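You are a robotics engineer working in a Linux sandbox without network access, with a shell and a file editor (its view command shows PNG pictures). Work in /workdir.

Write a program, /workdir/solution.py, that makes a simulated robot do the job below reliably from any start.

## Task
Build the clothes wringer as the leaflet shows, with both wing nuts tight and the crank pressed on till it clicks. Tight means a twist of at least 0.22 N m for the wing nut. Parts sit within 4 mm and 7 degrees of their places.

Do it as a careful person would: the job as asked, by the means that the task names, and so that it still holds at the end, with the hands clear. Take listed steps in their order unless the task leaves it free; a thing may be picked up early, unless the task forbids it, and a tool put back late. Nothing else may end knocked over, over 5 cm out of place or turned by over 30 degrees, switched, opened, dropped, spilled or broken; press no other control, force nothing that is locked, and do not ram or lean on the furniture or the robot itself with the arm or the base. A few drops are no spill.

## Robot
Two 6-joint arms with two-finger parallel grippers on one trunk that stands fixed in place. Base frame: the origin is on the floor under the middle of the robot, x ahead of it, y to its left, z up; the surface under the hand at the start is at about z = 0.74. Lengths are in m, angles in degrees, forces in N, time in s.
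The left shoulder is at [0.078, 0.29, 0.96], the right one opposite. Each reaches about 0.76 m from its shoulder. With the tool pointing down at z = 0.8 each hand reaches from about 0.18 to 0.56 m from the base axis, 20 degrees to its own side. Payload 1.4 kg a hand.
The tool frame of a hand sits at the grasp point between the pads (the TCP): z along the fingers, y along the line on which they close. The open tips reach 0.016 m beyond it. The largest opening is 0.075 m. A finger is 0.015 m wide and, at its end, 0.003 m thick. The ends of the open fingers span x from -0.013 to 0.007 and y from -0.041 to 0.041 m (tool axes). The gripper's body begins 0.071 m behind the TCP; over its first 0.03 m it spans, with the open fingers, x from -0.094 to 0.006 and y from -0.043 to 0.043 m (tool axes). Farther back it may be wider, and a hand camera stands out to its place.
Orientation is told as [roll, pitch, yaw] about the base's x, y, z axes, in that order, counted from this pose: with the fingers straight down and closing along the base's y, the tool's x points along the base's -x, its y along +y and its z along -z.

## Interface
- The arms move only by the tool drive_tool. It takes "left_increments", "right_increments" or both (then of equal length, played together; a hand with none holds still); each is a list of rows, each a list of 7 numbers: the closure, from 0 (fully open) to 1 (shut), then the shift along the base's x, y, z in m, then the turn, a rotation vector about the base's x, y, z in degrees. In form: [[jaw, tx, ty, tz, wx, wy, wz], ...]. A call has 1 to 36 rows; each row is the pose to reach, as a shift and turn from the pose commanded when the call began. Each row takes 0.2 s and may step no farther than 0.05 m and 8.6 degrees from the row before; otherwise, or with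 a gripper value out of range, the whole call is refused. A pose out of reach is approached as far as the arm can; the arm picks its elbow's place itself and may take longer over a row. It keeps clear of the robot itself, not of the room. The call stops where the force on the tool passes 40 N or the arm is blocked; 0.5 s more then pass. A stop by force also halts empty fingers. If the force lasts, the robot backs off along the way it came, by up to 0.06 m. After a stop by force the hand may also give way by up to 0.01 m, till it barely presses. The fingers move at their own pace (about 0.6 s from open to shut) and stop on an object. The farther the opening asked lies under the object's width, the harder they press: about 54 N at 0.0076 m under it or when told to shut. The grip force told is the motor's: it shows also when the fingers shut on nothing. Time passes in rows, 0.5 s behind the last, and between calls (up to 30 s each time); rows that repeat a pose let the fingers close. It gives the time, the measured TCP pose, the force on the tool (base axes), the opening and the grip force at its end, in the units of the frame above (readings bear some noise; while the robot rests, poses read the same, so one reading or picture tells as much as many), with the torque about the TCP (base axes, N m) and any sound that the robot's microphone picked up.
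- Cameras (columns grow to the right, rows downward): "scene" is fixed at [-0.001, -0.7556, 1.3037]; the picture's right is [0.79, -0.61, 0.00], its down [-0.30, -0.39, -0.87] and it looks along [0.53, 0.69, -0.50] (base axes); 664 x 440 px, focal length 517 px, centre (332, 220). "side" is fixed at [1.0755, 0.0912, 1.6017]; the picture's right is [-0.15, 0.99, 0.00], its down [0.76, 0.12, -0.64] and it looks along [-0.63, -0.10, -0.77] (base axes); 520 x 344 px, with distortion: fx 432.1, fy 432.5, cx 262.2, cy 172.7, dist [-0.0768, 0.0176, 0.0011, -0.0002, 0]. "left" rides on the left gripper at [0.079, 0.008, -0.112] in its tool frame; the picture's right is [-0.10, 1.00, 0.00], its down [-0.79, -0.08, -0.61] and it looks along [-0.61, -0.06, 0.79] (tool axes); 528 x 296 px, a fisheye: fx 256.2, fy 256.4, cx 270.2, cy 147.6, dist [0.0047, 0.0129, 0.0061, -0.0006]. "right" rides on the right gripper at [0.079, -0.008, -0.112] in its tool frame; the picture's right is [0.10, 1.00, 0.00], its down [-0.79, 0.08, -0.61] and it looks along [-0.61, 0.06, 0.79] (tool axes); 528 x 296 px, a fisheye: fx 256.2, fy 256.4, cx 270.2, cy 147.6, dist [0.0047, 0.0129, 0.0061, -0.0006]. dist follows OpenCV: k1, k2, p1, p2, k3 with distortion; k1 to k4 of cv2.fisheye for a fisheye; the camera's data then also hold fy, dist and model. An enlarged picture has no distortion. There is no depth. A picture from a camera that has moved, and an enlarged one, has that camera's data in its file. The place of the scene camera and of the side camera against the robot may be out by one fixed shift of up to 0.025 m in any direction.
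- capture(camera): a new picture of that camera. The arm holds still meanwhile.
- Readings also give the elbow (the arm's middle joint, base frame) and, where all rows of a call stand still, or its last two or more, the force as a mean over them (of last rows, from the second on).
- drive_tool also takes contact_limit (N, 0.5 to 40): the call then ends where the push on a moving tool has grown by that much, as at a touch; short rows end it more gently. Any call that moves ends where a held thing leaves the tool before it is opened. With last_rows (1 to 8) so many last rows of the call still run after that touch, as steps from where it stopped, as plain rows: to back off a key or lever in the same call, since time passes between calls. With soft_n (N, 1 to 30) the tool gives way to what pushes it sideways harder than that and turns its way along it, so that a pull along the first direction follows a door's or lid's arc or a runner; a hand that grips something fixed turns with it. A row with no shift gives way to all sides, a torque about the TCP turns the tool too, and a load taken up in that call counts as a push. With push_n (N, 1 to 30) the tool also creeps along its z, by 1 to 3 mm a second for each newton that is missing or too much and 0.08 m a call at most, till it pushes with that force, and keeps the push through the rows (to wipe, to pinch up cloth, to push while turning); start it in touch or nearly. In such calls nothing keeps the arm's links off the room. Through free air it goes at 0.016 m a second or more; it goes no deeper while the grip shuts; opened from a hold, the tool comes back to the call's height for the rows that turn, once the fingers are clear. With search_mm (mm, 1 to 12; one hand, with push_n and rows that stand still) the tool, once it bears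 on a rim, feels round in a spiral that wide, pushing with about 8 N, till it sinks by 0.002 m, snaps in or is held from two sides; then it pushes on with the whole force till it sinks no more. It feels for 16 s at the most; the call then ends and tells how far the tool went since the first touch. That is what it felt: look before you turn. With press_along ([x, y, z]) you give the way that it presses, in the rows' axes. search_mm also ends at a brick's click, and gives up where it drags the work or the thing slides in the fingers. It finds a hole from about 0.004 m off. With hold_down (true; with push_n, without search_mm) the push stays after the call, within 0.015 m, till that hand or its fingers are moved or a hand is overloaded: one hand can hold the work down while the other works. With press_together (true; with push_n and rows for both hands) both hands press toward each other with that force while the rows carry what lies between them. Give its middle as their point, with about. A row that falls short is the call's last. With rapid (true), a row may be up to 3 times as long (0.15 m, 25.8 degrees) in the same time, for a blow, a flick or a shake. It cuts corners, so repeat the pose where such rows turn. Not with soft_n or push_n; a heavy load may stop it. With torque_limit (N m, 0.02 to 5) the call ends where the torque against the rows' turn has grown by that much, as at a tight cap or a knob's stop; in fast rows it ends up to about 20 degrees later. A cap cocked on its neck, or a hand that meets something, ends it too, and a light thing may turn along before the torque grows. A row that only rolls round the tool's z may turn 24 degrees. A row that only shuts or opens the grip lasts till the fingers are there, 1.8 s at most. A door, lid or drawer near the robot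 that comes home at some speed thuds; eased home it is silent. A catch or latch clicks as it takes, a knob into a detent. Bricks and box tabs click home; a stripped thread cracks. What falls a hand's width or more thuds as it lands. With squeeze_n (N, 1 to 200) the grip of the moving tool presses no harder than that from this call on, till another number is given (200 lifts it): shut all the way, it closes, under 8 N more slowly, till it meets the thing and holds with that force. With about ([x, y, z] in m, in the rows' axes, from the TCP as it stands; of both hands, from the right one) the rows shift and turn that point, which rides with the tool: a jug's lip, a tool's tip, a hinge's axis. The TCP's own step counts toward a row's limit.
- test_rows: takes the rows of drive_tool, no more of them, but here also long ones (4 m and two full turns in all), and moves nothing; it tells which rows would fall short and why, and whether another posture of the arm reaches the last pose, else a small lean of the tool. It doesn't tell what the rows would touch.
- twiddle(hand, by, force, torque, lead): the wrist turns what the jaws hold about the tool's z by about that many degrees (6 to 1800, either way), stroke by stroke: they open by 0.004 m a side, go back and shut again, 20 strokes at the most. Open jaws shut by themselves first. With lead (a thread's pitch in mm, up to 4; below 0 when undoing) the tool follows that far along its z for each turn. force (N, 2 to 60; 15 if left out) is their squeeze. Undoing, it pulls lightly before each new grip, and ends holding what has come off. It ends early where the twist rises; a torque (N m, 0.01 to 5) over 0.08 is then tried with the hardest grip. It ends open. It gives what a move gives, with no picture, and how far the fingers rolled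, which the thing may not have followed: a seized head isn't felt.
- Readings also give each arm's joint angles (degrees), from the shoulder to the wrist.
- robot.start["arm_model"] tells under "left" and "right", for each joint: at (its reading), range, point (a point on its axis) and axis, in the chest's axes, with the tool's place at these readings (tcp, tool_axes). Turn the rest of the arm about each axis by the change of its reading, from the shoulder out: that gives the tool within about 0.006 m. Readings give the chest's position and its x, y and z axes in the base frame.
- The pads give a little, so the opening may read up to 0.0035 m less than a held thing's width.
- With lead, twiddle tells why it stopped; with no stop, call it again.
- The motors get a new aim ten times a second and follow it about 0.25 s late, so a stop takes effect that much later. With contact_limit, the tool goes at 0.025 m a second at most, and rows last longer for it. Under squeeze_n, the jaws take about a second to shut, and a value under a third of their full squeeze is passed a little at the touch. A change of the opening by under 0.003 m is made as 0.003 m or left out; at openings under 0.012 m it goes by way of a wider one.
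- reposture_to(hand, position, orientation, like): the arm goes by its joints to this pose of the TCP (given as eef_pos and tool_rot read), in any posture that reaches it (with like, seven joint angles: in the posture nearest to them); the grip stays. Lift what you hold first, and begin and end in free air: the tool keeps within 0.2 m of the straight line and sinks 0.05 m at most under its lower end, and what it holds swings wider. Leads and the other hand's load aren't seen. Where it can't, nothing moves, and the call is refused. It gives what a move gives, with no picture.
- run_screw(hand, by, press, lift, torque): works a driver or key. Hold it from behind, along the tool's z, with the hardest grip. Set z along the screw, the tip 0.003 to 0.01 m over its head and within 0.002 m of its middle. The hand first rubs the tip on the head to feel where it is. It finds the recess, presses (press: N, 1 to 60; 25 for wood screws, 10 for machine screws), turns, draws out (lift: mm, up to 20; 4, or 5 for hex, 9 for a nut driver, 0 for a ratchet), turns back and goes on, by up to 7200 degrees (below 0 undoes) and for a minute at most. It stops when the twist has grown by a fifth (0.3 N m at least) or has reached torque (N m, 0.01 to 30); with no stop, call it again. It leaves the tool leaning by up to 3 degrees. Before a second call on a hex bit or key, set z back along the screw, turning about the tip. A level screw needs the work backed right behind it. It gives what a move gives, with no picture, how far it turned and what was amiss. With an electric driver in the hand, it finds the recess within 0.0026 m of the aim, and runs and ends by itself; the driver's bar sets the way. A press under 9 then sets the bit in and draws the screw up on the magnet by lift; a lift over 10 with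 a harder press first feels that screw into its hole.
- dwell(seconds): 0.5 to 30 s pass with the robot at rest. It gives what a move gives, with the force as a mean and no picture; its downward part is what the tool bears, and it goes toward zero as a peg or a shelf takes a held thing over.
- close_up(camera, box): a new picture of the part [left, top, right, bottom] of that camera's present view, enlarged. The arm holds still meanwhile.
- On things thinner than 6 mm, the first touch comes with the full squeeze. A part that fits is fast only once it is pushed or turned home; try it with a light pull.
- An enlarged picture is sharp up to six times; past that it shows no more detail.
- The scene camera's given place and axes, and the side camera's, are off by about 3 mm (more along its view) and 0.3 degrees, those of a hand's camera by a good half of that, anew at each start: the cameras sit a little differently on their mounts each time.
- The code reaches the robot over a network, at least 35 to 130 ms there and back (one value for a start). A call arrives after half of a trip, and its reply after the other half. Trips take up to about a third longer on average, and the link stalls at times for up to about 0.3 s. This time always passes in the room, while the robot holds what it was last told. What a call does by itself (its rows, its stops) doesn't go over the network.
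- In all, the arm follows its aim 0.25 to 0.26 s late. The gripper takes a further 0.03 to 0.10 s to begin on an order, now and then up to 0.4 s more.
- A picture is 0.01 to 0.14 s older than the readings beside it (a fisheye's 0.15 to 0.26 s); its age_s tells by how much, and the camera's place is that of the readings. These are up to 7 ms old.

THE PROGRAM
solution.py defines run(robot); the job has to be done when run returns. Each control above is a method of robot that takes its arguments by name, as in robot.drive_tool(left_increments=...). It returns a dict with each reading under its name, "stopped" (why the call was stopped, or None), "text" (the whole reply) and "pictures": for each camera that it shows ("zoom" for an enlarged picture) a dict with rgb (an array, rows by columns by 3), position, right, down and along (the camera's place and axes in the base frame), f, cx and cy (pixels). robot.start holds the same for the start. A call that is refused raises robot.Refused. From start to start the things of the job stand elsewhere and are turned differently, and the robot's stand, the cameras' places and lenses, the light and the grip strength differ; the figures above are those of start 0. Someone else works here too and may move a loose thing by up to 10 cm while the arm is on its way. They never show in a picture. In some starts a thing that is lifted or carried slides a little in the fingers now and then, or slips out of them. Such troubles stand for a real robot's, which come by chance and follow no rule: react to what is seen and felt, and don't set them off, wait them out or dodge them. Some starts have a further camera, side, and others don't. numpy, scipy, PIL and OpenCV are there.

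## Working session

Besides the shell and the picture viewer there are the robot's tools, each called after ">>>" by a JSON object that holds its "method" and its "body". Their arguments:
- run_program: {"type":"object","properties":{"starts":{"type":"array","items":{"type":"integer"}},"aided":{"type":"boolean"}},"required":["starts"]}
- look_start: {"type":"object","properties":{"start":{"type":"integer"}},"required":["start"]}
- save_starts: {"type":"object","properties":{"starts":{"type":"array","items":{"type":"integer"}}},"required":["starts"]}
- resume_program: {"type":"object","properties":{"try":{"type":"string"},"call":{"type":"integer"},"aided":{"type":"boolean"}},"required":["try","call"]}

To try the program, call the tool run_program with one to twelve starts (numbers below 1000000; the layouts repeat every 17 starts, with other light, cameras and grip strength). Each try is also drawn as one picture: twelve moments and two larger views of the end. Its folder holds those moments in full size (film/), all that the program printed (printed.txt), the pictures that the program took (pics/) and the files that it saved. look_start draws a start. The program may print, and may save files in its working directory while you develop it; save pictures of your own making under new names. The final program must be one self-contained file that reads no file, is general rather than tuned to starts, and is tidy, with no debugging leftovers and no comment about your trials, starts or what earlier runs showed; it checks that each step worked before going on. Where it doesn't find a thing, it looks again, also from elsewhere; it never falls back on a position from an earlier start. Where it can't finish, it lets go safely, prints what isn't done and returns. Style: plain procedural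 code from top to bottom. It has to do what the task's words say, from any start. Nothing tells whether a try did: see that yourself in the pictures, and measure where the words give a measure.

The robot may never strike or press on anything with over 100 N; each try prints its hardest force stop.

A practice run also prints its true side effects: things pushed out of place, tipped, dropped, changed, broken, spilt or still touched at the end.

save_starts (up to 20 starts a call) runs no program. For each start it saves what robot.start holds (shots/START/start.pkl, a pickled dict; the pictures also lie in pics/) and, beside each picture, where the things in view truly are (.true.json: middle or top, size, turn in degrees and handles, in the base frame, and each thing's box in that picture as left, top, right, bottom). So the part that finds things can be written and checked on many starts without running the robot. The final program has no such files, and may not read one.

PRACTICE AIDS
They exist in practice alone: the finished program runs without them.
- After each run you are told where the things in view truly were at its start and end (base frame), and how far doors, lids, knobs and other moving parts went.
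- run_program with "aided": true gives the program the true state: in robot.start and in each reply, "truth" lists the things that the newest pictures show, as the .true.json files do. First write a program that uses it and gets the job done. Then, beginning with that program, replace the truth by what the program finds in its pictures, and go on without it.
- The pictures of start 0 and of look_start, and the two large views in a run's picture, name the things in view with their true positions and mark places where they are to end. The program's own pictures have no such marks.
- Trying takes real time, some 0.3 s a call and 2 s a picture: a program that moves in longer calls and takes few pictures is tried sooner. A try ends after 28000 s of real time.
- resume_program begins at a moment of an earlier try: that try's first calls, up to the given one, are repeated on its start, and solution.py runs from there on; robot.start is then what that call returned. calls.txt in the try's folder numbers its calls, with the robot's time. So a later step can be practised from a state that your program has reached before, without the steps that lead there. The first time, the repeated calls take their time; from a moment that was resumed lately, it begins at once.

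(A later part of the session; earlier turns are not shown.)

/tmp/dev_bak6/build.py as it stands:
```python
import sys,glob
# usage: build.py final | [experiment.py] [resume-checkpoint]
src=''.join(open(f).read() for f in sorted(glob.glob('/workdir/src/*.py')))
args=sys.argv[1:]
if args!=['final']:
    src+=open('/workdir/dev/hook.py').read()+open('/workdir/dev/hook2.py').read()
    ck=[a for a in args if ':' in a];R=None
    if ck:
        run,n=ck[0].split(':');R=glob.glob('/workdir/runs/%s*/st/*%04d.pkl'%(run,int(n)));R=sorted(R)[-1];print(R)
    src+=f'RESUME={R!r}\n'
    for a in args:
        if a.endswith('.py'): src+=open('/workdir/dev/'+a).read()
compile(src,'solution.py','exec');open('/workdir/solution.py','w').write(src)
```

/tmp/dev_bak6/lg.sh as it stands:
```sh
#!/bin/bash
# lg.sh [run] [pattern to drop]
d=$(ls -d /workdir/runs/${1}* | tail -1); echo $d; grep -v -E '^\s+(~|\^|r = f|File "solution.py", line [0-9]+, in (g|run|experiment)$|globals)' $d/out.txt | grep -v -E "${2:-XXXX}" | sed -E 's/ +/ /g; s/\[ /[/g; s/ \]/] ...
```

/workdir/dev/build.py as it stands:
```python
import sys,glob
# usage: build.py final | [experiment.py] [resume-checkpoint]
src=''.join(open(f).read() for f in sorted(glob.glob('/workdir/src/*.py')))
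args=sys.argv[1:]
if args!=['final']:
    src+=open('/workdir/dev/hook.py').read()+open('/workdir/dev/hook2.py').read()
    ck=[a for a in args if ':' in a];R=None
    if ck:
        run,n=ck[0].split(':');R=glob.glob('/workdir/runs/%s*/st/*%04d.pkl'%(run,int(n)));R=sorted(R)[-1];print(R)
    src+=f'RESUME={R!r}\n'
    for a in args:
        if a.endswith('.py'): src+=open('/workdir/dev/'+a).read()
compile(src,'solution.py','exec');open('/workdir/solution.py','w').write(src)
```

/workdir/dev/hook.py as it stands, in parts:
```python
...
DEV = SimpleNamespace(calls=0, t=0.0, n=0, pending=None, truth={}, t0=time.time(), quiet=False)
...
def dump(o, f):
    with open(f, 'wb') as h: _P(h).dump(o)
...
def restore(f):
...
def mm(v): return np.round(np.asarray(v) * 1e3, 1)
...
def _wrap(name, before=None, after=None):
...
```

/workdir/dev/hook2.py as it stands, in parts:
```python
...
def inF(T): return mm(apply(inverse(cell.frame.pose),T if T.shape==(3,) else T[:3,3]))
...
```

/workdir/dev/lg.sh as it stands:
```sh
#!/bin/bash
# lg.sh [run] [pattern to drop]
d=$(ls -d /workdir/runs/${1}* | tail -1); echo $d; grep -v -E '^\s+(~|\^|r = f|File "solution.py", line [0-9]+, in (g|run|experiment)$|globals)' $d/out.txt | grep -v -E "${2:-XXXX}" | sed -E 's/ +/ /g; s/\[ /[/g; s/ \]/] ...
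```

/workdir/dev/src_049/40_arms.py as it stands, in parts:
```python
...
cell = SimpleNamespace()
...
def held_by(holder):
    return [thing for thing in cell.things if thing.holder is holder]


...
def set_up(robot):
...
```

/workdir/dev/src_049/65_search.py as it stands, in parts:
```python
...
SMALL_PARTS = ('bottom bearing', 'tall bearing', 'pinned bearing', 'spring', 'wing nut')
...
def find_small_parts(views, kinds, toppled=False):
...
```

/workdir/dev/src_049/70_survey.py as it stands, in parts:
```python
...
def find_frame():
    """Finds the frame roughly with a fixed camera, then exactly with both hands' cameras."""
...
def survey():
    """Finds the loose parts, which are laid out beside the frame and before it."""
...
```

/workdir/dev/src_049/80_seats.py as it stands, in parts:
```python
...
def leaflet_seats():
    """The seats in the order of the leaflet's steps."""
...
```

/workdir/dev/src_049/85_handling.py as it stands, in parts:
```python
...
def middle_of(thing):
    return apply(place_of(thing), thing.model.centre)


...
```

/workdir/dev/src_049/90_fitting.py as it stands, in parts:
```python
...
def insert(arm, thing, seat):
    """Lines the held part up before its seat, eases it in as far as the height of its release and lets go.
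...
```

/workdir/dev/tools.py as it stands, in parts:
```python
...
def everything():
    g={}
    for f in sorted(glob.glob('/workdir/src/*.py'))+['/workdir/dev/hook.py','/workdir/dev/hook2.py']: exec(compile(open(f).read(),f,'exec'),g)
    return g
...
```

View /workdir/v/s.png

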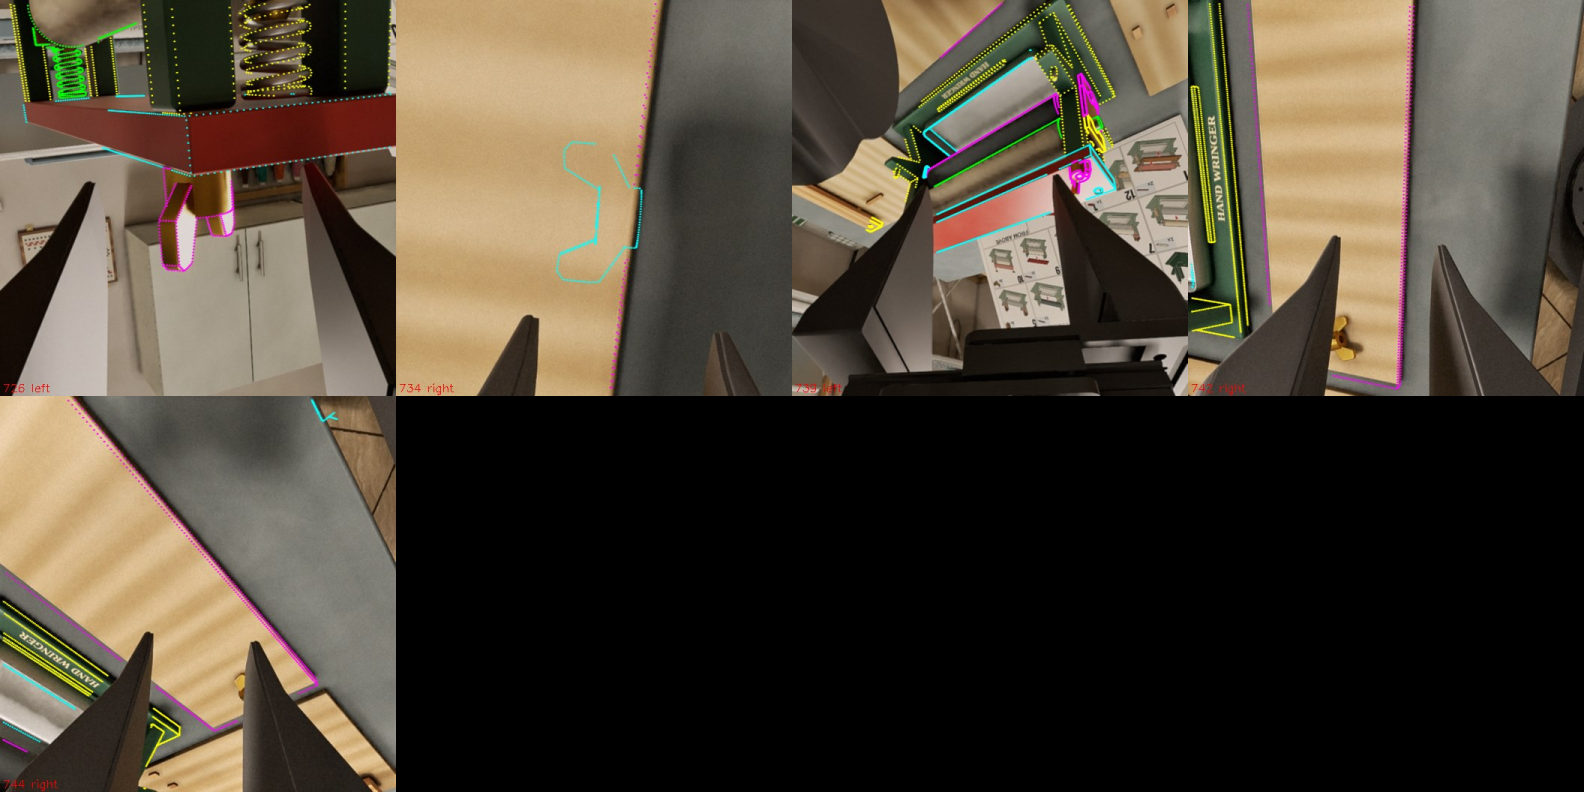

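```bash
cd /workdir && cat > dev/t23.py <<'EOF'
import sys;sys.path.insert(0,'/workdir/dev')
from tools import *
g=everything();globals().update(g)
d=restore(sorted(glob.glob('runs/049_start63/st/ck*'))[0])
for t in cell.things: print(t.kind,inF(middle_of(t)))
v0=restore('runs/049_start63/st/0742.pkl')['views'][0]
v1=restore('runs/049_start63/st/0744.pkl')['views'][0]
def acc(finds):
    for f in sorted(finds,key=lambda f:-f.evidence)[:6]: print(f.kind,round(f.evidence),round(f.score,2),f.sightings,mm(f.middle),inF(f.middle),np.round(f.place[2,:3],2))
g['accept']=acc
for tp in (False,True): print(tp);find_small_parts([v0,v1],SMALL_PARTS,tp)
restore('runs/049_start63/st/0748.pkl')
for t in held_by(None): print(t.kind,inF(middle_of(t)))
EOF
python3 dev/t23.py; dev/lg.sh 049_start63 " fit " | head -8;  dev/lg.sh 049_start63 " fit " | grep -E "TAKE.*nut|SEARCH"; ls runs/049_start63/ov | head -22 | tr '\n' ' '
```

```text
frame [ -0.    0.  103.4]
parts board [-164.3    3.8    4. ]
drip pan [  -0.9 -238.6   15.4]
cream roller [-59.5 298.2  29.6]
crank [-178.3 -239.2   21.2]
grey roller [-62.6 217.7  32. ]
bridge [ -59.9 -348.3   21.9]
feed board [-62.4 375.5  27.1]
feed board [ -59.7 -431.6   22.1]
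bottom bearing [-198.5    5.3   18.4]
bottom bearing [-111.9    5.5   17.9]
pinned bearing [-132.7  -87.8   22.1]
pinned bearing [-133.4   88.1   24.9]
tall bearing [-131.4 -147.4   31.8]
tall bearing [-114.3  140.4   31.1]
spring [-188.9  -55.6   22.6]
spring [-242.5   88.    18.5]
wing nut [-221.7 -151.9   17.6]
wing nut [-216.2    2.6   10.8]
False
wing nut 18 0.83 2 [165.  -80.1 754.6] [-335.4  -38.3   14.4] [0.34 0.94 0.02]
wing nut 17 0.88 2 [165.  -80.3 752.8] [-335.4  -38.5   12.6] [-0.32  0.95  0.02]
wing nut 14 0.73 2 [168.    2.1 759.3] [-335.3   43.9   19. ] [-0.32  0.95  0.02]
wing nut 12 0.69 2 [166.6 -27.5 757.7] [-335.7   14.3   17.4] [-0.33  0.94  0.02]
wing nut 6 0.56 1 [329.6  82.3 755.7] [-176.6  129.8   15.5] [-0.33  0.94 -0.02]
wing nut 4 0.59 2 [166.3   8.8 757.5] [-337.2   50.5   17.2] [-0.32  0.95 -0.01]
True
wing nut 18 0.83 2 [165.  -80.1 754.6] [-335.4  -38.3   14.4] [0.34 0.94 0.02]
wing nut 17 0.88 2 [165.  -80.3 752.8] [-335.4  -38.5   12.6] [-0.32  0.95  0.02]
wing nut 14 0.73 2 [168.    2.1 759.3] [-335.3   43.9   19. ] [-0.32  0.95  0.02]
wing nut 12 0.69 2 [166.6 -27.5 757.7] [-335.7   14.3   17.4] [-0.33  0.94  0.02]
wing nut 4 0.59 2 [166.3   8.8 757.5] [-337.2   50.5   17.2] [-0.32  0.95 -0.01]
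wing nut 4 0.56 2 [166.6   8.7 758.2] [-336.9   50.5   17.9] [-0.33  0.95  0.01]
frame [  0.    0.  103.4]
parts board [-164.5    4.2    3.8]
crank [-177.1 -238.8   21.1]
feed board [-64.7 376.4  26.8]
feed board [ -57.4 -430.6   22.1]
wing nut [-335.4  -38.    13.2]
/workdir/runs/049_start63
[35 57s] survey lacks []
[35 57s] == CK survey wall 734 cpu 114
[35 57s] TAKE r drip pan [-0.9 -238.6 15.4] w1 tilt40 yaw-2 [-49.6 -60. 16.]
[43 97s] took 2.6 [0. 1.1 -0.6] [-0.2 0. 0.]
[45 99s] INSERT r drip pan [0. 0. 12.5] h1 tilt42 yaw76
[48 110s] M r L23 [1. 1.4 46.2] [1.1 -11. 0.3] v [1.2 1.3] F [-4. -2. -1.]
[49 120s] post l True [-219.1 89.3 258.7]
[526 939s] TAKE r wing nut [-222.1 -153.1 17.8] w36 tilt24 yaw100 [0. 3.4 14.4]
[730 1348s] TAKE r wing nut [-216.3 2.1 10.7] w11 tilt7 yaw-8 [-0.2 10.6 5.5]
[739 1362s] SEARCH wing nut
0005.jpg 0007.jpg 0009.jpg 0012.jpg 0014.jpg 0016.jpg 0019.jpg 0021.jpg 0023.jpg 0025.jpg 0028.jpg 0030.jpg 0032.jpg 0034.jpg 0038.jpg 0040.jpg 0042.jpg 0045.jpg 0047.jpg 0048.jpg 0050.jpg 0051.jpg 
```

```bash
cd /workdir && python3 dev/ov.py 049_start63 4 0.75 23 25 32 34; ls runs/049_start63/st | head -5; sed -n '/def accept/,/^$/p' src/65_search.py >/dev/null; grep -n "STAND" src/20_models.py -A3 | head -12
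```

```text
0696.pkl
0702.pkl
0707.pkl
0712.pkl
0717.pkl
137:STAND = stand_model()
138-WRIST = make_model([block((-40, 38), (-38, 38), (-38, 110)), block((-104, -40), (-36, 36), (25, 112))], 5)
139-FOREARM = make_model([block((-85, 42), (-42, 42), (-35, 225))], 6)
140-LEAFLET = make_model([prism([(115, 0), (265, 290), (400, 290), (400, 0)], -290, 290, axis=1)], 12)
```

View /workdir/v/s.png

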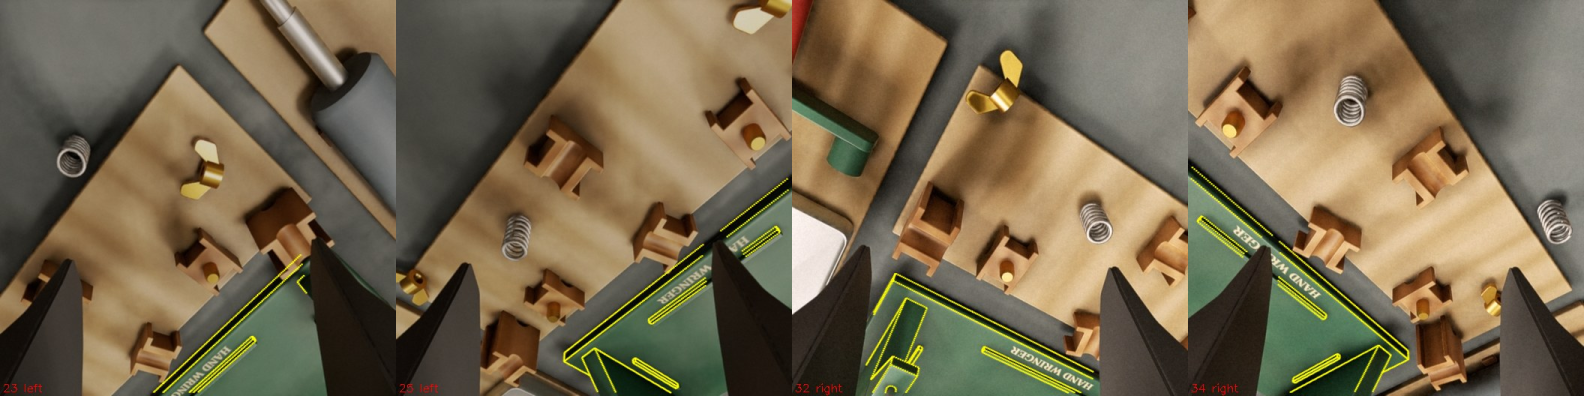

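```bash
cd /workdir && ls runs/049_start63 runs/049_start63/film; for s in 61 70 90 66 69 76 82 81 94 84; do echo "-- $s"; dev/lg.sh 049_start$s " fit | M | swing| settle|STROKE|post|sits|push" | grep -B1 -A5 -E "^[a-z ]+: the .* (is not where|was missed)" | grep -v -E "RECOVER|took|CK|ended" | cut -c1-110; done
```

```text
runs/049_start63:
calls.txt
film
film.png
out.txt
ov
printed.txt
sag.txt
solution.py
st

runs/049_start63/film:
00_0s.png
01_38s.png
02_99s.png
03_158s.png
04_241s.png
05_336s.png
06_465s.png
07_641s.png
08_883s.png
09_1036s.png
10_1216s.png
11_1415s.png
-- 61
[478 854s] TAKE l wing nut [-193. 113.5 19.5] w4 tilt29 yaw-90 [13.5 0. 18.]
wing nut: the wing nut is not where it was
[486 866s] SEARCH wing nut
[490 873s] TAKE l wing nut [-162.7 101.7 18.4] w4 tilt42 yaw-91 [-12.5 0. 20.1]
[500 894s] INSERT l wing nut [-20.7 126. 198.] h4 tilt41 yaw31
--
[704 1309s] TAKE r wing nut [59.7 -236.2 18.5] w4 tilt40 yaw90 [-14.5 0. 20.1]
wing nut: the wing nut is not where it was
[714 1327s] SEARCH wing nut
[728 1370s] TAKE r wing nut [60.7 -235. 17.3] w36 tilt51 yaw8 [0. 1.8 17.8]
[738 1387s] INSERT r wing nut [20.7 -126. 198.] h4 tilt51 yaw71
-- 70
[62 140s] TAKE l bottom bearing [-239.8 19.8 13.7] w27 tilt47 yaw-45 [11. 0. 18.]
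bottom bearing: the bottom bearing is not where it was
[70 153s] SEARCH bottom bearing
[74 162s] TAKE l bottom bearing [-273.9 88. 12.] w27 tilt49 yaw-74 [11. 0. 18.]
[82 181s] REPLAN
[82 181s] TAKE l bottom bearing [-273.2 88.1 7.3] w27 tilt49 yaw-78 [11. 0. 18.]
--
[764 1455s] TAKE r wing nut [-201.6 -133.9 18.4] w4 tilt50 yaw60 [-15.3 0. 19.8]
wing nut: the wing nut is not where it was
[772 1468s] SEARCH wing nut
[777 1478s] TAKE r wing nut [-179.8 -147.5 14.6] w11 tilt41 yaw91 [0.9 10.6 5.5]
[788 1500s] SETDOWN [-199.4 -44.7 13.3] tilt64 yaw-25
[793 1512s] TAKE r wing nut [-199.4 -44.7 18.4] w4 tilt50 yaw30 [-15.3 0. 19.8]
wing nut: the wing nut is not where it was
[801 1527s] SEARCH wing nut
[807 1548s] TAKE r wing nut [-192.6 -65.9 13.5] w36 tilt31 yaw93 [0. 4.5 15.5]
[817 1562s] INSERT r wing nut [20.7 -126. 198.] h4 tilt90 yaw69
-- 90
[517 973s] TAKE l wing nut [-123.7 298.8 18.4] w4 tilt20 yaw-30 [-14.3 0. 20.1]
wing nut: the wing nut is not where it was
[525 986s] SEARCH wing nut
[530 994s] TAKE l wing nut [-111.3 316.9 14.] w11 tilt32 yaw-127 [-2.7 10.4 5.5]
[541 1022s] SETDOWN [-3.7 298.5 13.4] tilt60 yaw19
-- 66
[293 528s] TAKE l pinned bearing [-163.8 -88.5 24.1] w27 tilt50 yaw-75 [-11. 0. 16.]
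pinned bearing: the pinned bearing is not where it was
[301 542s] SEARCH pinned bearing
[308 560s] TAKE l pinned bearing [-132.9 89.4 24.] w27 tilt30 yaw1 [-11. 0. 16.]
[319 574s] INSERT l pinned bearing [0. 126. 135.] h18 tilt30 yaw2
--
[407 738s] TAKE r spring [-258. 71.8 17.6] w17 tilt14 yaw177 [0. 3.4 30.5]
spring: the spring was missed by the fingers, which shut to 0 mm
[420 763s] SEARCH spring
[425 772s] TAKE r spring [-276.1 71.6 15.4] w17 tilt18 yaw175 [2.9 -1.7 0.1]
[435 802s] INSERT r spring [0. -126. 153.] h10 tilt71 yaw1
-- 69
[362 591s] TAKE r pinned bearing [-242.7 -36.8 18.8] w27 tilt5 yaw-11 [4. 0. 16.]
pinned bearing: the pinned bearing is not where it was
[370 602s] SEARCH pinned bearing
[375 612s] TAKE r pinned bearing [-259. -136.6 18.] w27 tilt1 yaw144 [4. 0. 16.]
[386 629s] SETDOWN [-198.1 -39.9 7.9] tilt0 yaw79
-- 76
[355 608s] TAKE r pinned bearing [-181.7 -11.8 23.9] w27 tilt50 yaw60 [-11. 0. 16.]
pinned bearing: the pinned bearing is not where it was
[363 621s] SEARCH pinned bearing
[369 639s] TAKE r pinned bearing [-165.2 -92.1 22.8] w27 tilt39 yaw61 [-11. 0. 16.]
[379 652s] INSERT r pinned bearing [0. -126. 135.] h18 tilt40 yaw-1
-- 82
[312 564s] TAKE l pinned bearing [-134. 89.3 24.2] w27 tilt30 yaw1 [11. 0. 16.]
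pinned bearing: the pinned bearing is not where it was
[320 575s] SEARCH pinned bearing
[324 581s] TAKE l pinned bearing [-192. 83.4 24.2] w27 tilt0 yaw179 [11. 0. 16.]
[334 597s] SETDOWN [-179.4 41.6 8.] tilt1 yaw38
-- 81
[64 145s] TAKE l bottom bearing [-131.7 -30.9 18.5] w27 tilt40 yaw1 [-11. 0. 18.]
bottom bearing: the bottom bearing is not where it was
[74 159s] SEARCH bottom bearing
[80 181s] TAKE l bottom bearing [-165.5 -31.8 15.9] w27 tilt19 yaw-0 [-11. 0. 18.]
[91 196s] INSERT l bottom bearing [0. 126. 70.] h57 tilt20 yaw0
-- 94
[107 230s] TAKE r bottom bearing [-114.1 -179.1 28.7] w38 tilt6 yaw-94 [0. 11.6 3.]
bottom bearing: the bottom bearing was missed by the fingers, which shut to 0 mm
[120 253s] SEARCH bottom bearing
[127 274s] TAKE l bottom bearing [-99.5 -33.7 16.] w27 tilt40 yaw-130 [-11. 0. 18.]
[139 292s] SETDOWN [-198.8 -8.3 8.] tilt31 yaw-91
--
[402 725s] TAKE l spring [-212.8 -70.5 26.7] w17 tilt19 yaw-90 [0. -0.8 25.7]
spring: the spring is not where it was
[412 744s] SEARCH spring
[418 777s] TAKE l spring [-174.2 -114. 21.1] w17 tilt19 yaw-70 [0.2 -0.8 25.7]
[430 799s] INSERT l spring [0. 126. 153.] h2 tilt19 yaw-1
-- 84
[912 1636s] TAKE l feed board [-60.9 375.9 25.2] w46 tilt50 yaw-0 [0. 0. 7.]
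feed board: the feed board is not where it was
[924 1653s] SEARCH feed board
[928 1660s] TAKE l feed board [-56.4 376.4 20.2] w46 tilt31 yaw-0 [0. 30. 7.]
[938 1679s] PASS [296.9 -1.8 886.8] [-57.99 -15.54 -140.] tilt52 yaw-110
```

```bash
cd /workdir && cat > dev/x9.py <<'EOF'
def experiment(robot):
    set_up(robot); cell.seats = leaflet_seats()
    _wrap('find_small_parts', lambda views, *a, **k: dump(dict(cell=vars(cell), views=views), f'st/small{DEV.calls:04d}.pkl'))
    find_frame(); survey()
EOF
python3 dev/build.py x9.py; ls shots | tr '\n' ' '
```

```text
0 1 10 11 12 13 14 15 16 2 3 4 5 6 7 8 9 
```

>>> {"method": "run_program", "body": {"starts": [63,94,61,66,69,70,72,76,81,82,84,90]}}

```text
start 63: the program ran to its end; ended at 53 s after 35 calls; force stops 0; side effects: none; picture: runs/050_start63/film.png
truly, at the start (base frame, m): wringer frame middle [0.505, -0.04, 0.843], turned -90.0 degrees; drip pan middle [0.505, -0.277, 0.759], turned 0.0 degrees; bottom bearing middle [0.394, -0.035, 0.758], turned 18.0 degrees; tall bearing middle [0.392, 0.1, 0.77], turned -10.0 degrees; pinned bearing middle [0.373, 0.048, 0.764], turned -90.0 degrees; coil spring middle [0.264, 0.049, 0.755], turned 128.0 degrees; feed board middle [0.445, 0.335, 0.761], turned 0.0 degrees; bottom bearing middle [0.308, -0.035, 0.758], turned -87.0 degrees; tall bearing middle [0.373, -0.186, 0.77], turned -90.0 degrees; pinned bearing middle [0.373, -0.128, 0.764], turned -90.0 degrees; coil spring middle [0.317, -0.096, 0.763], turned -33.0 degrees; feed board middle [0.445, -0.468, 0.761], turned 0.0 degrees; grey roller middle [0.443, 0.176, 0.77], turned -90.0 degrees; cream roller middle [0.445, 0.256, 0.77], turned -90.0 degrees; red bridge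 middle [0.445, -0.385, 0.762], turned 0.0 degrees; wing nut middle [0.328, 0.091, 0.756], turned -67.0 degrees
truly, at the end (base frame, m): wringer frame middle [0.505, -0.04, 0.843], turned -90.0 degrees; drip pan middle [0.505, -0.277, 0.759], turned 0.0 degrees; bottom bearing middle [0.394, -0.035, 0.758], turned 18.0 degrees; tall bearing middle [0.392, 0.1, 0.77], turned -10.0 degrees; pinned bearing middle [0.373, 0.048, 0.764], turned -90.0 degrees; coil spring middle [0.264, 0.049, 0.755], turned 128.0 degrees; feed board middle [0.445, 0.335, 0.761], turned 0.0 degrees; bottom bearing middle [0.308, -0.035, 0.758], turned -87.0 degrees; tall bearing middle [0.373, -0.186, 0.77], turned -90.0 degrees; pinned bearing middle [0.373, -0.128, 0.764], turned -90.0 degrees; coil spring middle [0.317, -0.096, 0.763], turned -33.0 degrees; feed board middle [0.445, -0.468, 0.761], turned 0.0 degrees; grey roller middle [0.443, 0.176, 0.77], turned -90.0 degrees; cream roller middle [0.445, 0.256, 0.77], turned -90.0 degrees; red bridge middle [0.445, -0.385, 0.762], turned 0.0 degrees; wing nut middle [0.328, 0.091, 0.756], turned -67.0 degrees

start 94: the program ran to its end; ended at 94 s after 41 calls; force stops 0; side effects: none; picture: runs/050_start94/film.png
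truly, at the start (base frame, m): wringer frame middle [0.455, -0.04, 0.843], turned -90.0 degrees; drip pan middle [0.455, -0.277, 0.759], turned 0.0 degrees; bottom bearing middle [0.231, -0.035, 0.758], turned -66.0 degrees; tall bearing middle [0.323, 0.106, 0.77], turned -90.0 degrees; pinned bearing middle [0.323, 0.048, 0.764], turned -90.0 degrees; coil spring middle [0.205, 0.015, 0.748], turned -90.0 degrees; feed board middle [0.395, 0.335, 0.761], turned 0.0 degrees; bottom bearing middle [0.358, -0.071, 0.755], turned 0.0 degrees; tall bearing middle [0.323, -0.186, 0.77], turned -90.0 degrees; pinned bearing middle [0.351, -0.128, 0.761], turned 97.0 degrees; coil spring middle [0.245, -0.114, 0.763], turned -72.0 degrees; feed board middle [0.395, -0.468, 0.761], turned 0.0 degrees; grey roller middle [0.393, 0.176, 0.77], turned -90.0 degrees; cream roller middle [0.395, 0.256, 0.77], turned -90.0 degrees; red bridge middle [0.368, -0.377, 0.762], turned 3.0 degrees; wing nut middle [0.255, 0.108, 0.756], turned -54.0 degrees
truly, at the end (base frame, m): wringer frame middle [0.455, -0.04, 0.843], turned -90.0 degrees; drip pan middle [0.455, -0.277, 0.759], turned 0.0 degrees; bottom bearing middle [0.231, -0.035, 0.758], turned -66.0 degrees; tall bearing middle [0.323, 0.106, 0.77], turned -90.0 degrees; pinned bearing middle [0.323, 0.048, 0.764], turned -90.0 degrees; coil spring middle [0.205, 0.015, 0.748], turned -90.0 degrees; feed board middle [0.395, 0.335, 0.761], turned 0.0 degrees; bottom bearing middle [0.358, -0.071, 0.755], turned 0.0 degrees; tall bearing middle [0.323, -0.186, 0.77], turned -90.0 degrees; pinned bearing middle [0.351, -0.128, 0.761], turned 97.0 degrees; coil spring middle [0.245, -0.114, 0.763], turned -72.0 degrees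; feed board middle [0.395, -0.468, 0.761], turned 0.0 degrees; grey roller middle [0.393, 0.176, 0.77], turned -90.0 degrees; cream roller middle [0.395, 0.256, 0.77], turned -90.0 degrees; red bridge middle [0.368, -0.377, 0.762], turned 3.0 degrees; wing nut middle [0.255, 0.108, 0.756], turned -54.0 degrees

start 61: the program ran to its end; ended at 55 s after 35 calls; force stops 0; side effects: none; picture: runs/050_start61/film.png
truly, at the start (base frame, m): wringer frame middle [0.505, 0.06, 0.843], turned -90.0 degrees; drip pan middle [0.505, -0.177, 0.759], turned 0.0 degrees; bottom bearing middle [0.38, 0.09, 0.758], turned -92.0 degrees; tall bearing middle [0.359, 0.203, 0.77], turned 135.0 degrees; pinned bearing middle [0.314, 0.025, 0.764], turned -118.0 degrees; coil spring middle [0.29, -0.023, 0.763], turned -60.0 degrees; feed board middle [0.445, 0.435, 0.761], turned 0.0 degrees; bottom bearing middle [0.283, 0.124, 0.757], turned -80.0 degrees; tall bearing middle [0.374, -0.086, 0.77], turned -92.0 degrees; pinned bearing middle [0.376, -0.028, 0.764], turned -92.0 degrees; coil spring middle [0.403, 0.007, 0.763], turned -94.0 degrees; feed board middle [0.445, -0.368, 0.761], turned 0.0 degrees; grey roller middle [0.443, 0.276, 0.77], turned -90.0 degrees; cream roller middle [0.445, 0.356, 0.77], turned -90.0 degrees; red bridge middle [0.445, -0.285, 0.762], turned 0.0 degrees; wing nut middle [0.314, 0.172, 0.758], turned -92.0 degrees
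truly, at the end (base frame, m): wringer frame middle [0.505, 0.06, 0.843], turned -90.0 degrees; drip pan middle [0.505, -0.177, 0.759], turned 0.0 degrees; bottom bearing middle [0.38, 0.09, 0.758], turned -92.0 degrees; tall bearing middle [0.359, 0.203, 0.77], turned 135.0 degrees; pinned bearing middle [0.314, 0.025, 0.764], turned -118.0 degrees; coil spring middle [0.29, -0.023, 0.763], turned -60.0 degrees; feed board middle [0.445, 0.435, 0.761], turned 0.0 degrees; bottom bearing middle [0.283, 0.124, 0.757], turned -80.0 degrees; tall bearing middle [0.374, -0.086, 0.77], turned -92.0 degrees; pinned bearing middle [0.376, -0.028, 0.764], turned -92.0 degrees; coil spring middle [0.403, 0.007, 0.763], turned -94.0 degrees; feed board middle [0.445, -0.368, 0.761], turned 0.0 degrees; grey roller middle [0.443, 0.276, 0.77], turned -90.0 degrees; cream roller middle [0.445, 0.356, 0.77], turned -90.0 degrees; red bridge middle [0.445, -0.285, 0.762], turned 0.0 degrees; wing nut middle [0.314, 0.172, 0.758], turned -92.0 degrees

start 66: the program ran to its end; ended at 60 s after 35 calls; force stops 0; side effects: none; picture: runs/050_start66/film.png
truly, at the start (base frame, m): wringer frame middle [0.505, -0.09, 0.843], turned -90.0 degrees; drip pan middle [0.505, -0.327, 0.759], turned 0.0 degrees; bottom bearing middle [0.373, -0.06, 0.758], turned -90.0 degrees; tall bearing middle [0.352, 0.061, 0.77], turned -173.0 degrees; pinned bearing middle [0.373, -0.002, 0.764], turned -90.0 degrees; coil spring middle [0.253, -0.024, 0.748], turned 88.0 degrees; feed board middle [0.445, 0.285, 0.761], turned 0.0 degrees; bottom bearing middle [0.342, -0.115, 0.758], turned -178.0 degrees; tall bearing middle [0.373, -0.236, 0.77], turned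 -90.0 degrees; pinned bearing middle [0.342, -0.179, 0.764], turned 14.0 degrees; coil spring middle [0.263, -0.116, 0.755], turned 68.0 degrees; feed board middle [0.445, -0.518, 0.761], turned 0.0 degrees; grey roller middle [0.443, 0.126, 0.77], turned -90.0 degrees; cream roller middle [0.445, 0.206, 0.77], turned -90.0 degrees; red bridge middle [0.445, -0.435, 0.762], turned 0.0 degrees; wing nut middle [0.304, 0.02, 0.758], turned -90.0 degrees
truly, at the end (base frame, m): wringer frame middle [0.505, -0.09, 0.843], turned -90.0 degrees; drip pan middle [0.505, -0.327, 0.759], turned 0.0 degrees; bottom bearing middle [0.373, -0.06, 0.758], turned -90.0 degrees; tall bearing middle [0.352, 0.061, 0.77], turned -173.0 degrees; pinned bearing middle [0.373, -0.002, 0.764], turned -90.0 degrees; coil spring middle [0.253, -0.024, 0.748], turned 88.0 degrees; feed board middle [0.445, 0.285, 0.761], turned 0.0 degrees; bottom bearing middle [0.342, -0.115, 0.758], turned -178.0 degrees; tall bearing middle [0.373, -0.236, 0.77], turned -90.0 degrees; pinned bearing middle [0.342, -0.179, 0.764], turned 14.0 degrees; coil spring middle [0.263, -0.116, 0.755], turned 68.0 degrees; feed board middle [0.445, -0.518, 0.761], turned 0.0 degrees; grey roller middle [0.443, 0.126, 0.77], turned -90.0 degrees; cream roller middle [0.445, 0.206, 0.77], turned -90.0 degrees; red bridge middle [0.445, -0.435, 0.762], turned 0.0 degrees; wing nut middle [0.304, 0.02, 0.758], turned -90.0 degrees

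start 69: the program ran to its end; ended at 55 s after 36 calls; force stops 0; side effects: none; picture: runs/050_start69/film.png
truly, at the start (base frame, m): wringer frame middle [0.555, -0.04, 0.843], turned -90.0 degrees; drip pan middle [0.557, -0.278, 0.759], turned 0.0 degrees; bottom bearing middle [0.393, 0.053, 0.758], turned 102.0 degrees; tall bearing middle [0.423, 0.106, 0.77], turned -90.0 degrees; pinned bearing middle [0.314, -0.076, 0.76], turned 96.0 degrees; coil spring middle [0.307, -0.026, 0.748], turned -90.0 degrees; feed board middle [0.495, 0.335, 0.761], turned 0.0 degrees; bottom bearing middle [0.444, -0.073, 0.758], turned -48.0 degrees; tall bearing middle [0.446, -0.184, 0.77], turned -27.0 degrees; pinned bearing middle [0.423, -0.128, 0.764], turned -90.0 degrees; coil spring middle [0.378, -0.003, 0.763], turned 145.0 degrees; feed board middle [0.497, -0.469, 0.761], turned 0.0 degrees; grey roller middle [0.493, 0.176, 0.77], turned -90.0 degrees; cream roller middle [0.495, 0.256, 0.77], turned -90.0 degrees; red bridge middle [0.497, -0.386, 0.762], turned 0.0 degrees; wing nut middle [0.323, 0.066, 0.748], turned 46.0 degrees
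truly, at the end (base frame, m): wringer frame middle [0.555, -0.04, 0.843], turned -90.0 degrees; drip pan middle [0.557, -0.278, 0.759], turned 0.0 degrees; bottom bearing middle [0.393, 0.053, 0.758], turned 102.0 degrees; tall bearing middle [0.423, 0.106, 0.77], turned -90.0 degrees; pinned bearing middle [0.314, -0.076, 0.76], turned 96.0 degrees; coil spring middle [0.307, -0.026, 0.748], turned -90.0 degrees; feed board middle [0.495, 0.335, 0.761], turned 0.0 degrees; bottom bearing middle [0.444, -0.073, 0.758], turned -48.0 degrees; tall bearing middle [0.446, -0.184, 0.77], turned -27.0 degrees; pinned bearing middle [0.423, -0.128, 0.764], turned -90.0 degrees; coil spring middle [0.378, -0.003, 0.763], turned 145.0 degrees; feed board middle [0.497, -0.469, 0.761], turned 0.0 degrees; grey roller middle [0.493, 0.176, 0.77], turned -90.0 degrees; cream roller middle [0.495, 0.256, 0.77], turned -90.0 degrees; red bridge middle [0.497, -0.386, 0.762], turned 0.0 degrees; wing nut middle [0.323, 0.066, 0.748], turned 46.0 degrees

start 70: the program ran to its end; ended at 50 s after 34 calls; force stops 0; side effects: none; picture: runs/050_start70/film.png
truly, at the start (base frame, m): wringer frame middle [0.605, 0.06, 0.843], turned -90.0 degrees; drip pan middle [0.605, -0.177, 0.759], turned 0.0 degrees; bottom bearing middle [0.486, 0.042, 0.758], turned 123.0 degrees; tall bearing middle [0.492, 0.174, 0.77], turned 5.0 degrees; pinned bearing middle [0.383, -0.029, 0.764], turned 163.0 degrees; coil spring middle [0.385, 0.031, 0.763], turned 145.0 degrees; feed board middle [0.545, 0.435, 0.761], turned 0.0 degrees; bottom bearing middle [0.367, 0.08, 0.755], turned -157.0 degrees; tall bearing middle [0.473, -0.086, 0.77], turned -90.0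 degrees; pinned bearing middle [0.473, -0.028, 0.764], turned -90.0 degrees; coil spring middle [0.427, 0.026, 0.763], turned 105.0 degrees; feed board middle [0.545, -0.368, 0.761], turned 0.0 degrees; grey roller middle [0.543, 0.276, 0.77], turned -90.0 degrees; cream roller middle [0.545, 0.356, 0.77], turned -90.0 degrees; red bridge middle [0.545, -0.285, 0.762], turned 0.0 degrees; wing nut middle [0.421, 0.163, 0.756], turned 138.0 degrees
truly, at the end (base frame, m): wringer frame middle [0.605, 0.06, 0.843], turned -90.0 degrees; drip pan middle [0.605, -0.177, 0.759], turned 0.0 degrees; bottom bearing middle [0.486, 0.042, 0.758], turned 123.0 degrees; tall bearing middle [0.492, 0.174, 0.77], turned 5.0 degrees; pinned bearing middle [0.383, -0.029, 0.764], turned 163.0 degrees; coil spring middle [0.385, 0.031, 0.763], turned 145.0 degrees; feed board middle [0.545, 0.435, 0.761], turned 0.0 degrees; bottom bearing middle [0.367, 0.08, 0.755], turned -157.0 degrees; tall bearing middle [0.473, -0.086, 0.77], turned -90.0 degrees; pinned bearing middle [0.473, -0.028, 0.764], turned -90.0 degrees; coil spring middle [0.427, 0.026, 0.763], turned 105.0 degrees; feed board middle [0.545, -0.368, 0.761], turned 0.0 degrees; grey roller middle [0.543, 0.276, 0.77], turned -90.0 degrees; cream roller middle [0.545, 0.356, 0.77], turned -90.0 degrees; red bridge middle [0.545, -0.285, 0.762], turned 0.0 degrees; wing nut middle [0.421, 0.163, 0.756], turned 138.0 degrees

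start 72: the program ran to its end; ended at 52 s after 35 calls; force stops 0; side effects: none; picture: runs/050_start72/film.png
truly, at the start (base frame, m): wringer frame middle [0.555, -0.09, 0.843], turned -90.0 degrees; drip pan middle [0.555, -0.327, 0.759], turned 0.0 degrees; bottom bearing middle [0.323, -0.128, 0.756], turned -107.0 degrees; tall bearing middle [0.423, 0.056, 0.77], turned -90.0 degrees; pinned bearing middle [0.423, -0.002, 0.764], turned -90.0 degrees; coil spring middle [0.444, -0.052, 0.763], turned -12.0 degrees; feed board middle [0.495, 0.285, 0.761], turned 0.0 degrees; bottom bearing middle [0.371, -0.05, 0.758], turned 75.0 degrees; tall bearing middle [0.423, -0.236, 0.77], turned -90.0 degrees; pinned bearing middle [0.423, -0.178, 0.764], turned -90.0 degrees; coil spring middle [0.315, -0.054, 0.755], turned 22.0 degrees; feed board middle [0.495, -0.518, 0.761], turned 0.0 degrees; grey roller middle [0.493, 0.126, 0.77], turned -90.0 degrees; cream roller middle [0.495, 0.206, 0.77], turned -90.0 degrees; red bridge middle [0.495, -0.435, 0.762], turned 0.0 degrees; wing nut middle [0.354, 0.02, 0.758], turned -90.0 degrees
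truly, at the end (base frame, m): wringer frame middle [0.555, -0.09, 0.843], turned -90.0 degrees; drip pan middle [0.555, -0.327, 0.759], turned 0.0 degrees; bottom bearing middle [0.323, -0.128, 0.756], turned -107.0 degrees; tall bearing middle [0.423, 0.056, 0.77], turned -90.0 degrees; pinned bearing middle [0.423, -0.002, 0.764], turned -90.0 degrees; coil spring middle [0.444, -0.052, 0.763], turned -12.0 degrees; feed board middle [0.495, 0.285, 0.761], turned 0.0 degrees; bottom bearing middle [0.371, -0.05, 0.758], turned 75.0 degrees; tall bearing middle [0.423, -0.236, 0.77], turned -90.0 degrees; pinned bearing middle [0.423, -0.178, 0.764], turned -90.0 degrees; coil spring middle [0.315, -0.054, 0.755], turned 22.0 degrees; feed board middle [0.495, -0.518, 0.761], turned 0.0 degrees; grey roller middle [0.493, 0.126, 0.77], turned -90.0 degrees; cream roller middle [0.495, 0.206, 0.77], turned -90.0 degrees; red bridge middle [0.495, -0.435, 0.762], turned 0.0 degrees; wing nut middle [0.354, 0.02, 0.758], turned -90.0 degrees

start 76: the program ran to its end; ended at 52 s after 35 calls; force stops 0; side effects: none; picture: runs/050_start76/film.png
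truly, at the start (base frame, m): wringer frame middle [0.555, 0.11, 0.843], turned -90.0 degrees; drip pan middle [0.558, -0.135, 0.759], turned -1.0 degrees; bottom bearing middle [0.423, 0.14, 0.758], turned -90.0 degrees; tall bearing middle [0.39, 0.249, 0.77], turned 96.0 degrees; pinned bearing middle [0.423, 0.198, 0.764], turned -90.0 degrees; coil spring middle [0.338, 0.054, 0.763], turned -120.0 degrees; feed board middle [0.495, 0.485, 0.761], turned 0.0 degrees; bottom bearing middle [0.423, 0.08, 0.758], turned -90.0 degrees; tall bearing middle [0.423, -0.036, 0.77], turned -90.0 degrees; pinned bearing middle [0.316, 0.155, 0.761], turned 111.0 degrees; coil spring middle [0.301, 0.092, 0.748], turned -87.0 degrees; feed board middle [0.493, -0.324, 0.761], turned -1.0 degrees; grey roller middle [0.493, 0.326, 0.77], turned -90.0 degrees; cream roller middle [0.495, 0.406, 0.77], turned -90.0 degrees; red bridge middle [0.495, -0.241, 0.762], turned -1.0 degrees; wing nut middle [0.323, 0.221, 0.748], turned 174.0 degrees
truly, at the end (base frame, m): wringer frame middle [0.555, 0.11, 0.843], turned -90.0 degrees; drip pan middle [0.558, -0.135, 0.759], turned -1.0 degrees; bottom bearing middle [0.423, 0.14, 0.758], turned -90.0 degrees; tall bearing middle [0.39, 0.249, 0.77], turned 96.0 degrees; pinned bearing middle [0.423, 0.198, 0.764], turned -90.0 degrees; coil spring middle [0.338, 0.054, 0.763], turned -120.0 degrees; feed board middle [0.495, 0.485, 0.761], turned 0.0 degrees; bottom bearing middle [0.423, 0.08, 0.758], turned -90.0 degrees; tall bearing middle [0.423, -0.036, 0.77], turned -90.0 degrees; pinned bearing middle [0.316, 0.155, 0.761], turned 111.0 degrees; coil spring middle [0.301, 0.092, 0.748], turned -87.0 degrees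; feed board middle [0.493, -0.324, 0.761], turned -1.0 degrees; grey roller middle [0.493, 0.326, 0.77], turned -90.0 degrees; cream roller middle [0.495, 0.406, 0.77], turned -90.0 degrees; red bridge middle [0.495, -0.241, 0.762], turned -1.0 degrees; wing nut middle [0.323, 0.221, 0.748], turned 174.0 degrees

start 81: the program ran to its end; ended at 56 s after 35 calls; force stops 0; side effects: none; picture: runs/050_start81/film.png
truly, at the start (base frame, m): wringer frame middle [0.505, -0.04, 0.843], turned -90.0 degrees; drip pan middle [0.505, -0.277, 0.759], turned 0.0 degrees; bottom bearing middle [0.263, 0.042, 0.754], turned -122.0 degrees; tall bearing middle [0.373, 0.106, 0.77], turned -90.0 degrees; pinned bearing middle [0.368, -0.024, 0.764], turned 178.0 degrees; coil spring middle [0.325, -0.008, 0.763], turned 46.0 degrees; feed board middle [0.445, 0.335, 0.761], turned 0.0 degrees; bottom bearing middle [0.373, -0.07, 0.758], turned -90.0 degrees; tall bearing middle [0.297, -0.135, 0.77], turned 123.0 degrees; pinned bearing middle [0.373, -0.128, 0.764], turned -90.0 degrees; coil spring middle [0.314, 0.037, 0.763], turned 51.0 degrees; feed board middle [0.445, -0.468, 0.761], turned 0.0 degrees; grey roller middle [0.443, 0.176, 0.77], turned -90.0 degrees; cream roller middle [0.445, 0.256, 0.77], turned -90.0 degrees; red bridge middle [0.445, -0.385, 0.762], turned 0.0 degrees; wing nut middle [0.315, 0.09, 0.755], turned 54.0 degrees
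truly, at the end (base frame, m): wringer frame middle [0.505, -0.04, 0.843], turned -90.0 degrees; drip pan middle [0.505, -0.277, 0.759], turned 0.0 degrees; bottom bearing middle [0.263, 0.042, 0.754], turned -122.0 degrees; tall bearing middle [0.373, 0.106, 0.77], turned -90.0 degrees; pinned bearing middle [0.368, -0.024, 0.764], turned 178.0 degrees; coil spring middle [0.325, -0.008, 0.763], turned 46.0 degrees; feed board middle [0.445, 0.335, 0.761], turned 0.0 degrees; bottom bearing middle [0.373, -0.07, 0.758], turned -90.0 degrees; tall bearing middle [0.297, -0.135, 0.77], turned 123.0 degrees; pinned bearing middle [0.373, -0.128, 0.764], turned -90.0 degrees; coil spring middle [0.314, 0.037, 0.763], turned 51.0 degrees; feed board middle [0.445, -0.468, 0.761], turned 0.0 degrees; grey roller middle [0.443, 0.176, 0.77], turned -90.0 degrees; cream roller middle [0.445, 0.256, 0.77], turned -90.0 degrees; red bridge middle [0.445, -0.385, 0.762], turned 0.0 degrees; wing nut middle [0.315, 0.09, 0.755], turned 54.0 degrees

start 82: the program ran to its end; ended at 57 s after 35 calls; force stops 0; side effects: none; picture: runs/050_start82/film.png
truly, at the start (base frame, m): wringer frame middle [0.455, 0.11, 0.843], turned -90.0 degrees; drip pan middle [0.455, -0.127, 0.759], turned 0.0 degrees; bottom bearing middle [0.335, 0.124, 0.758], turned -33.0 degrees; tall bearing middle [0.323, 0.256, 0.77], turned -90.0 degrees; pinned bearing middle [0.323, 0.198, 0.764], turned -90.0 degrees; coil spring middle [0.22, 0.187, 0.755], turned -111.0 degrees; feed board middle [0.395, 0.485, 0.761], turned 0.0 degrees; bottom bearing middle [0.257, 0.147, 0.758], turned -178.0 degrees; tall bearing middle [0.323, -0.036, 0.77], turned -90.0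 degrees; pinned bearing middle [0.331, 0.048, 0.764], turned 117.0 degrees; coil spring middle [0.247, 0.098, 0.763], turned 131.0 degrees; feed board middle [0.395, -0.318, 0.761], turned 0.0 degrees; grey roller middle [0.393, 0.326, 0.77], turned -90.0 degrees; cream roller middle [0.395, 0.406, 0.77], turned -90.0 degrees; red bridge middle [0.395, -0.235, 0.762], turned 0.0 degrees; wing nut middle [0.274, 0.256, 0.756], turned 110.0 degrees
truly, at the end (base frame, m): wringer frame middle [0.455, 0.11, 0.843], turned -90.0 degrees; drip pan middle [0.455, -0.127, 0.759], turned 0.0 degrees; bottom bearing middle [0.335, 0.124, 0.758], turned -33.0 degrees; tall bearing middle [0.323, 0.256, 0.77], turned -90.0 degrees; pinned bearing middle [0.323, 0.198, 0.764], turned -90.0 degrees; coil spring middle [0.22, 0.187, 0.755], turned -111.0 degrees; feed board middle [0.395, 0.485, 0.761], turned 0.0 degrees; bottom bearing middle [0.257, 0.147, 0.758], turned -178.0 degrees; tall bearing middle [0.323, -0.036, 0.77], turned -90.0 degrees; pinned bearing middle [0.331, 0.048, 0.764], turned 117.0 degrees; coil spring middle [0.247, 0.098, 0.763], turned 131.0 degrees; feed board middle [0.395, -0.318, 0.761], turned 0.0 degrees; grey roller middle [0.393, 0.326, 0.77], turned -90.0 degrees; cream roller middle [0.395, 0.406, 0.77], turned -90.0 degrees; red bridge middle [0.395, -0.235, 0.762], turned 0.0 degrees; wing nut middle [0.274, 0.256, 0.756], turned 110.0 degrees

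start 84: the program ran to its end; ended at 49 s after 35 calls; force stops 0; side effects: none; picture: runs/050_start84/film.png
truly, at the start (base frame, m): wringer frame middle [0.555, 0.11, 0.843], turned -90.0 degrees; drip pan middle [0.556, -0.128, 0.759], turned -1.0 degrees; bottom bearing middle [0.315, 0.121, 0.75], turned -5.0 degrees; tall bearing middle [0.423, 0.256, 0.77], turned -90.0 degrees; pinned bearing middle [0.423, 0.198, 0.764], turned -90.0 degrees; coil spring middle [0.436, 0.162, 0.763], turned 179.0 degrees; feed board middle [0.495, 0.485, 0.761], turned 0.0 degrees; bottom bearing middle [0.423, 0.08, 0.758], turned -90.0 degrees; tall bearing middle [0.351, -0.004, 0.77], turned -109.0 degrees; pinned bearing middle [0.423, 0.022, 0.764], turned -90.0 degrees; coil spring middle [0.317, 0.159, 0.755], turned 97.0 degrees; feed board middle [0.491, -0.318, 0.761], turned -1.0 degrees; grey roller middle [0.493, 0.326, 0.77], turned -90.0 degrees; cream roller middle [0.495, 0.406, 0.77], turned -90.0 degrees; red bridge middle [0.493, -0.235, 0.762], turned -1.0 degrees; wing nut middle [0.354, 0.22, 0.758], turned -90.0 degrees
truly, at the end (base frame, m): wringer frame middle [0.555, 0.11, 0.843], turned -90.0 degrees; drip pan middle [0.556, -0.128, 0.759], turned -1.0 degrees; bottom bearing middle [0.315, 0.121, 0.75], turned -5.0 degrees; tall bearing middle [0.423, 0.256, 0.77], turned -90.0 degrees; pinned bearing middle [0.423, 0.198, 0.764], turned -90.0 degrees; coil spring middle [0.436, 0.162, 0.763], turned 179.0 degrees; feed board middle [0.495, 0.485, 0.761], turned 0.0 degrees; bottom bearing middle [0.423, 0.08, 0.758], turned -90.0 degrees; tall bearing middle [0.351, -0.004, 0.77], turned -109.0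 degrees; pinned bearing middle [0.423, 0.022, 0.764], turned -90.0 degrees; coil spring middle [0.317, 0.159, 0.755], turned 97.0 degrees; feed board middle [0.491, -0.318, 0.761], turned -1.0 degrees; grey roller middle [0.493, 0.326, 0.77], turned -90.0 degrees; cream roller middle [0.495, 0.406, 0.77], turned -90.0 degrees; red bridge middle [0.493, -0.235, 0.762], turned -1.0 degrees; wing nut middle [0.354, 0.22, 0.758], turned -90.0 degrees

start 90: the program ran to its end; ended at 57 s after 36 calls; force stops 0; side effects: none; picture: runs/050_start90/film.png
truly, at the start (base frame, m): wringer frame middle [0.455, 0.01, 0.843], turned -90.0 degrees; drip pan middle [0.455, -0.227, 0.759], turned 0.0 degrees; bottom bearing middle [0.343, 0.033, 0.758], turned 13.0 degrees; tall bearing middle [0.323, 0.156, 0.77], turned -90.0 degrees; pinned bearing middle [0.3, 0.093, 0.764], turned -69.0 degrees; coil spring middle [0.291, -0.036, 0.763], turned 52.0 degrees; feed board middle [0.395, 0.385, 0.761], turned 0.0 degrees; bottom bearing middle [0.215, 0.046, 0.754], turned 21.0 degrees; tall bearing middle [0.347, -0.111, 0.77], turned -178.0 degrees; pinned bearing middle [0.227, -0.042, 0.761], turned 108.0 degrees; coil spring middle [0.301, 0.012, 0.763], turned -155.0 degrees; feed board middle [0.395, -0.418, 0.761], turned 0.0 degrees; grey roller middle [0.393, 0.226, 0.77], turned -90.0 degrees; cream roller middle [0.395, 0.306, 0.77], turned -90.0 degrees; red bridge middle [0.395, -0.335, 0.762], turned 0.0 degrees; wing nut middle [0.251, 0.147, 0.755], turned 172.0 degrees
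truly, at the end (base frame, m): wringer frame middle [0.455, 0.01, 0.843], turned -90.0 degrees; drip pan middle [0.455, -0.227, 0.759], turned 0.0 degrees; bottom bearing middle [0.343, 0.033, 0.758], turned 13.0 degrees; tall bearing middle [0.323, 0.156, 0.77], turned -90.0 degrees; pinned bearing middle [0.3, 0.093, 0.764], turned -69.0 degrees; coil spring middle [0.291, -0.036, 0.763], turned 52.0 degrees; feed board middle [0.395, 0.385, 0.761], turned 0.0 degrees; bottom bearing middle [0.215, 0.046, 0.754], turned 21.0 degrees; tall bearing middle [0.347, -0.111, 0.77], turned -178.0 degrees; pinned bearing middle [0.227, -0.042, 0.761], turned 108.0 degrees; coil spring middle [0.301, 0.012, 0.763], turned -155.0 degrees; feed board middle [0.395, -0.418, 0.761], turned 0.0 degrees; grey roller middle [0.393, 0.226, 0.77], turned -90.0 degrees; cream roller middle [0.395, 0.306, 0.77], turned -90.0 degrees; red bridge middle [0.395, -0.335, 0.762], turned 0.0 degrees; wing nut middle [0.251, 0.147, 0.755], turned 172.0 degrees
```

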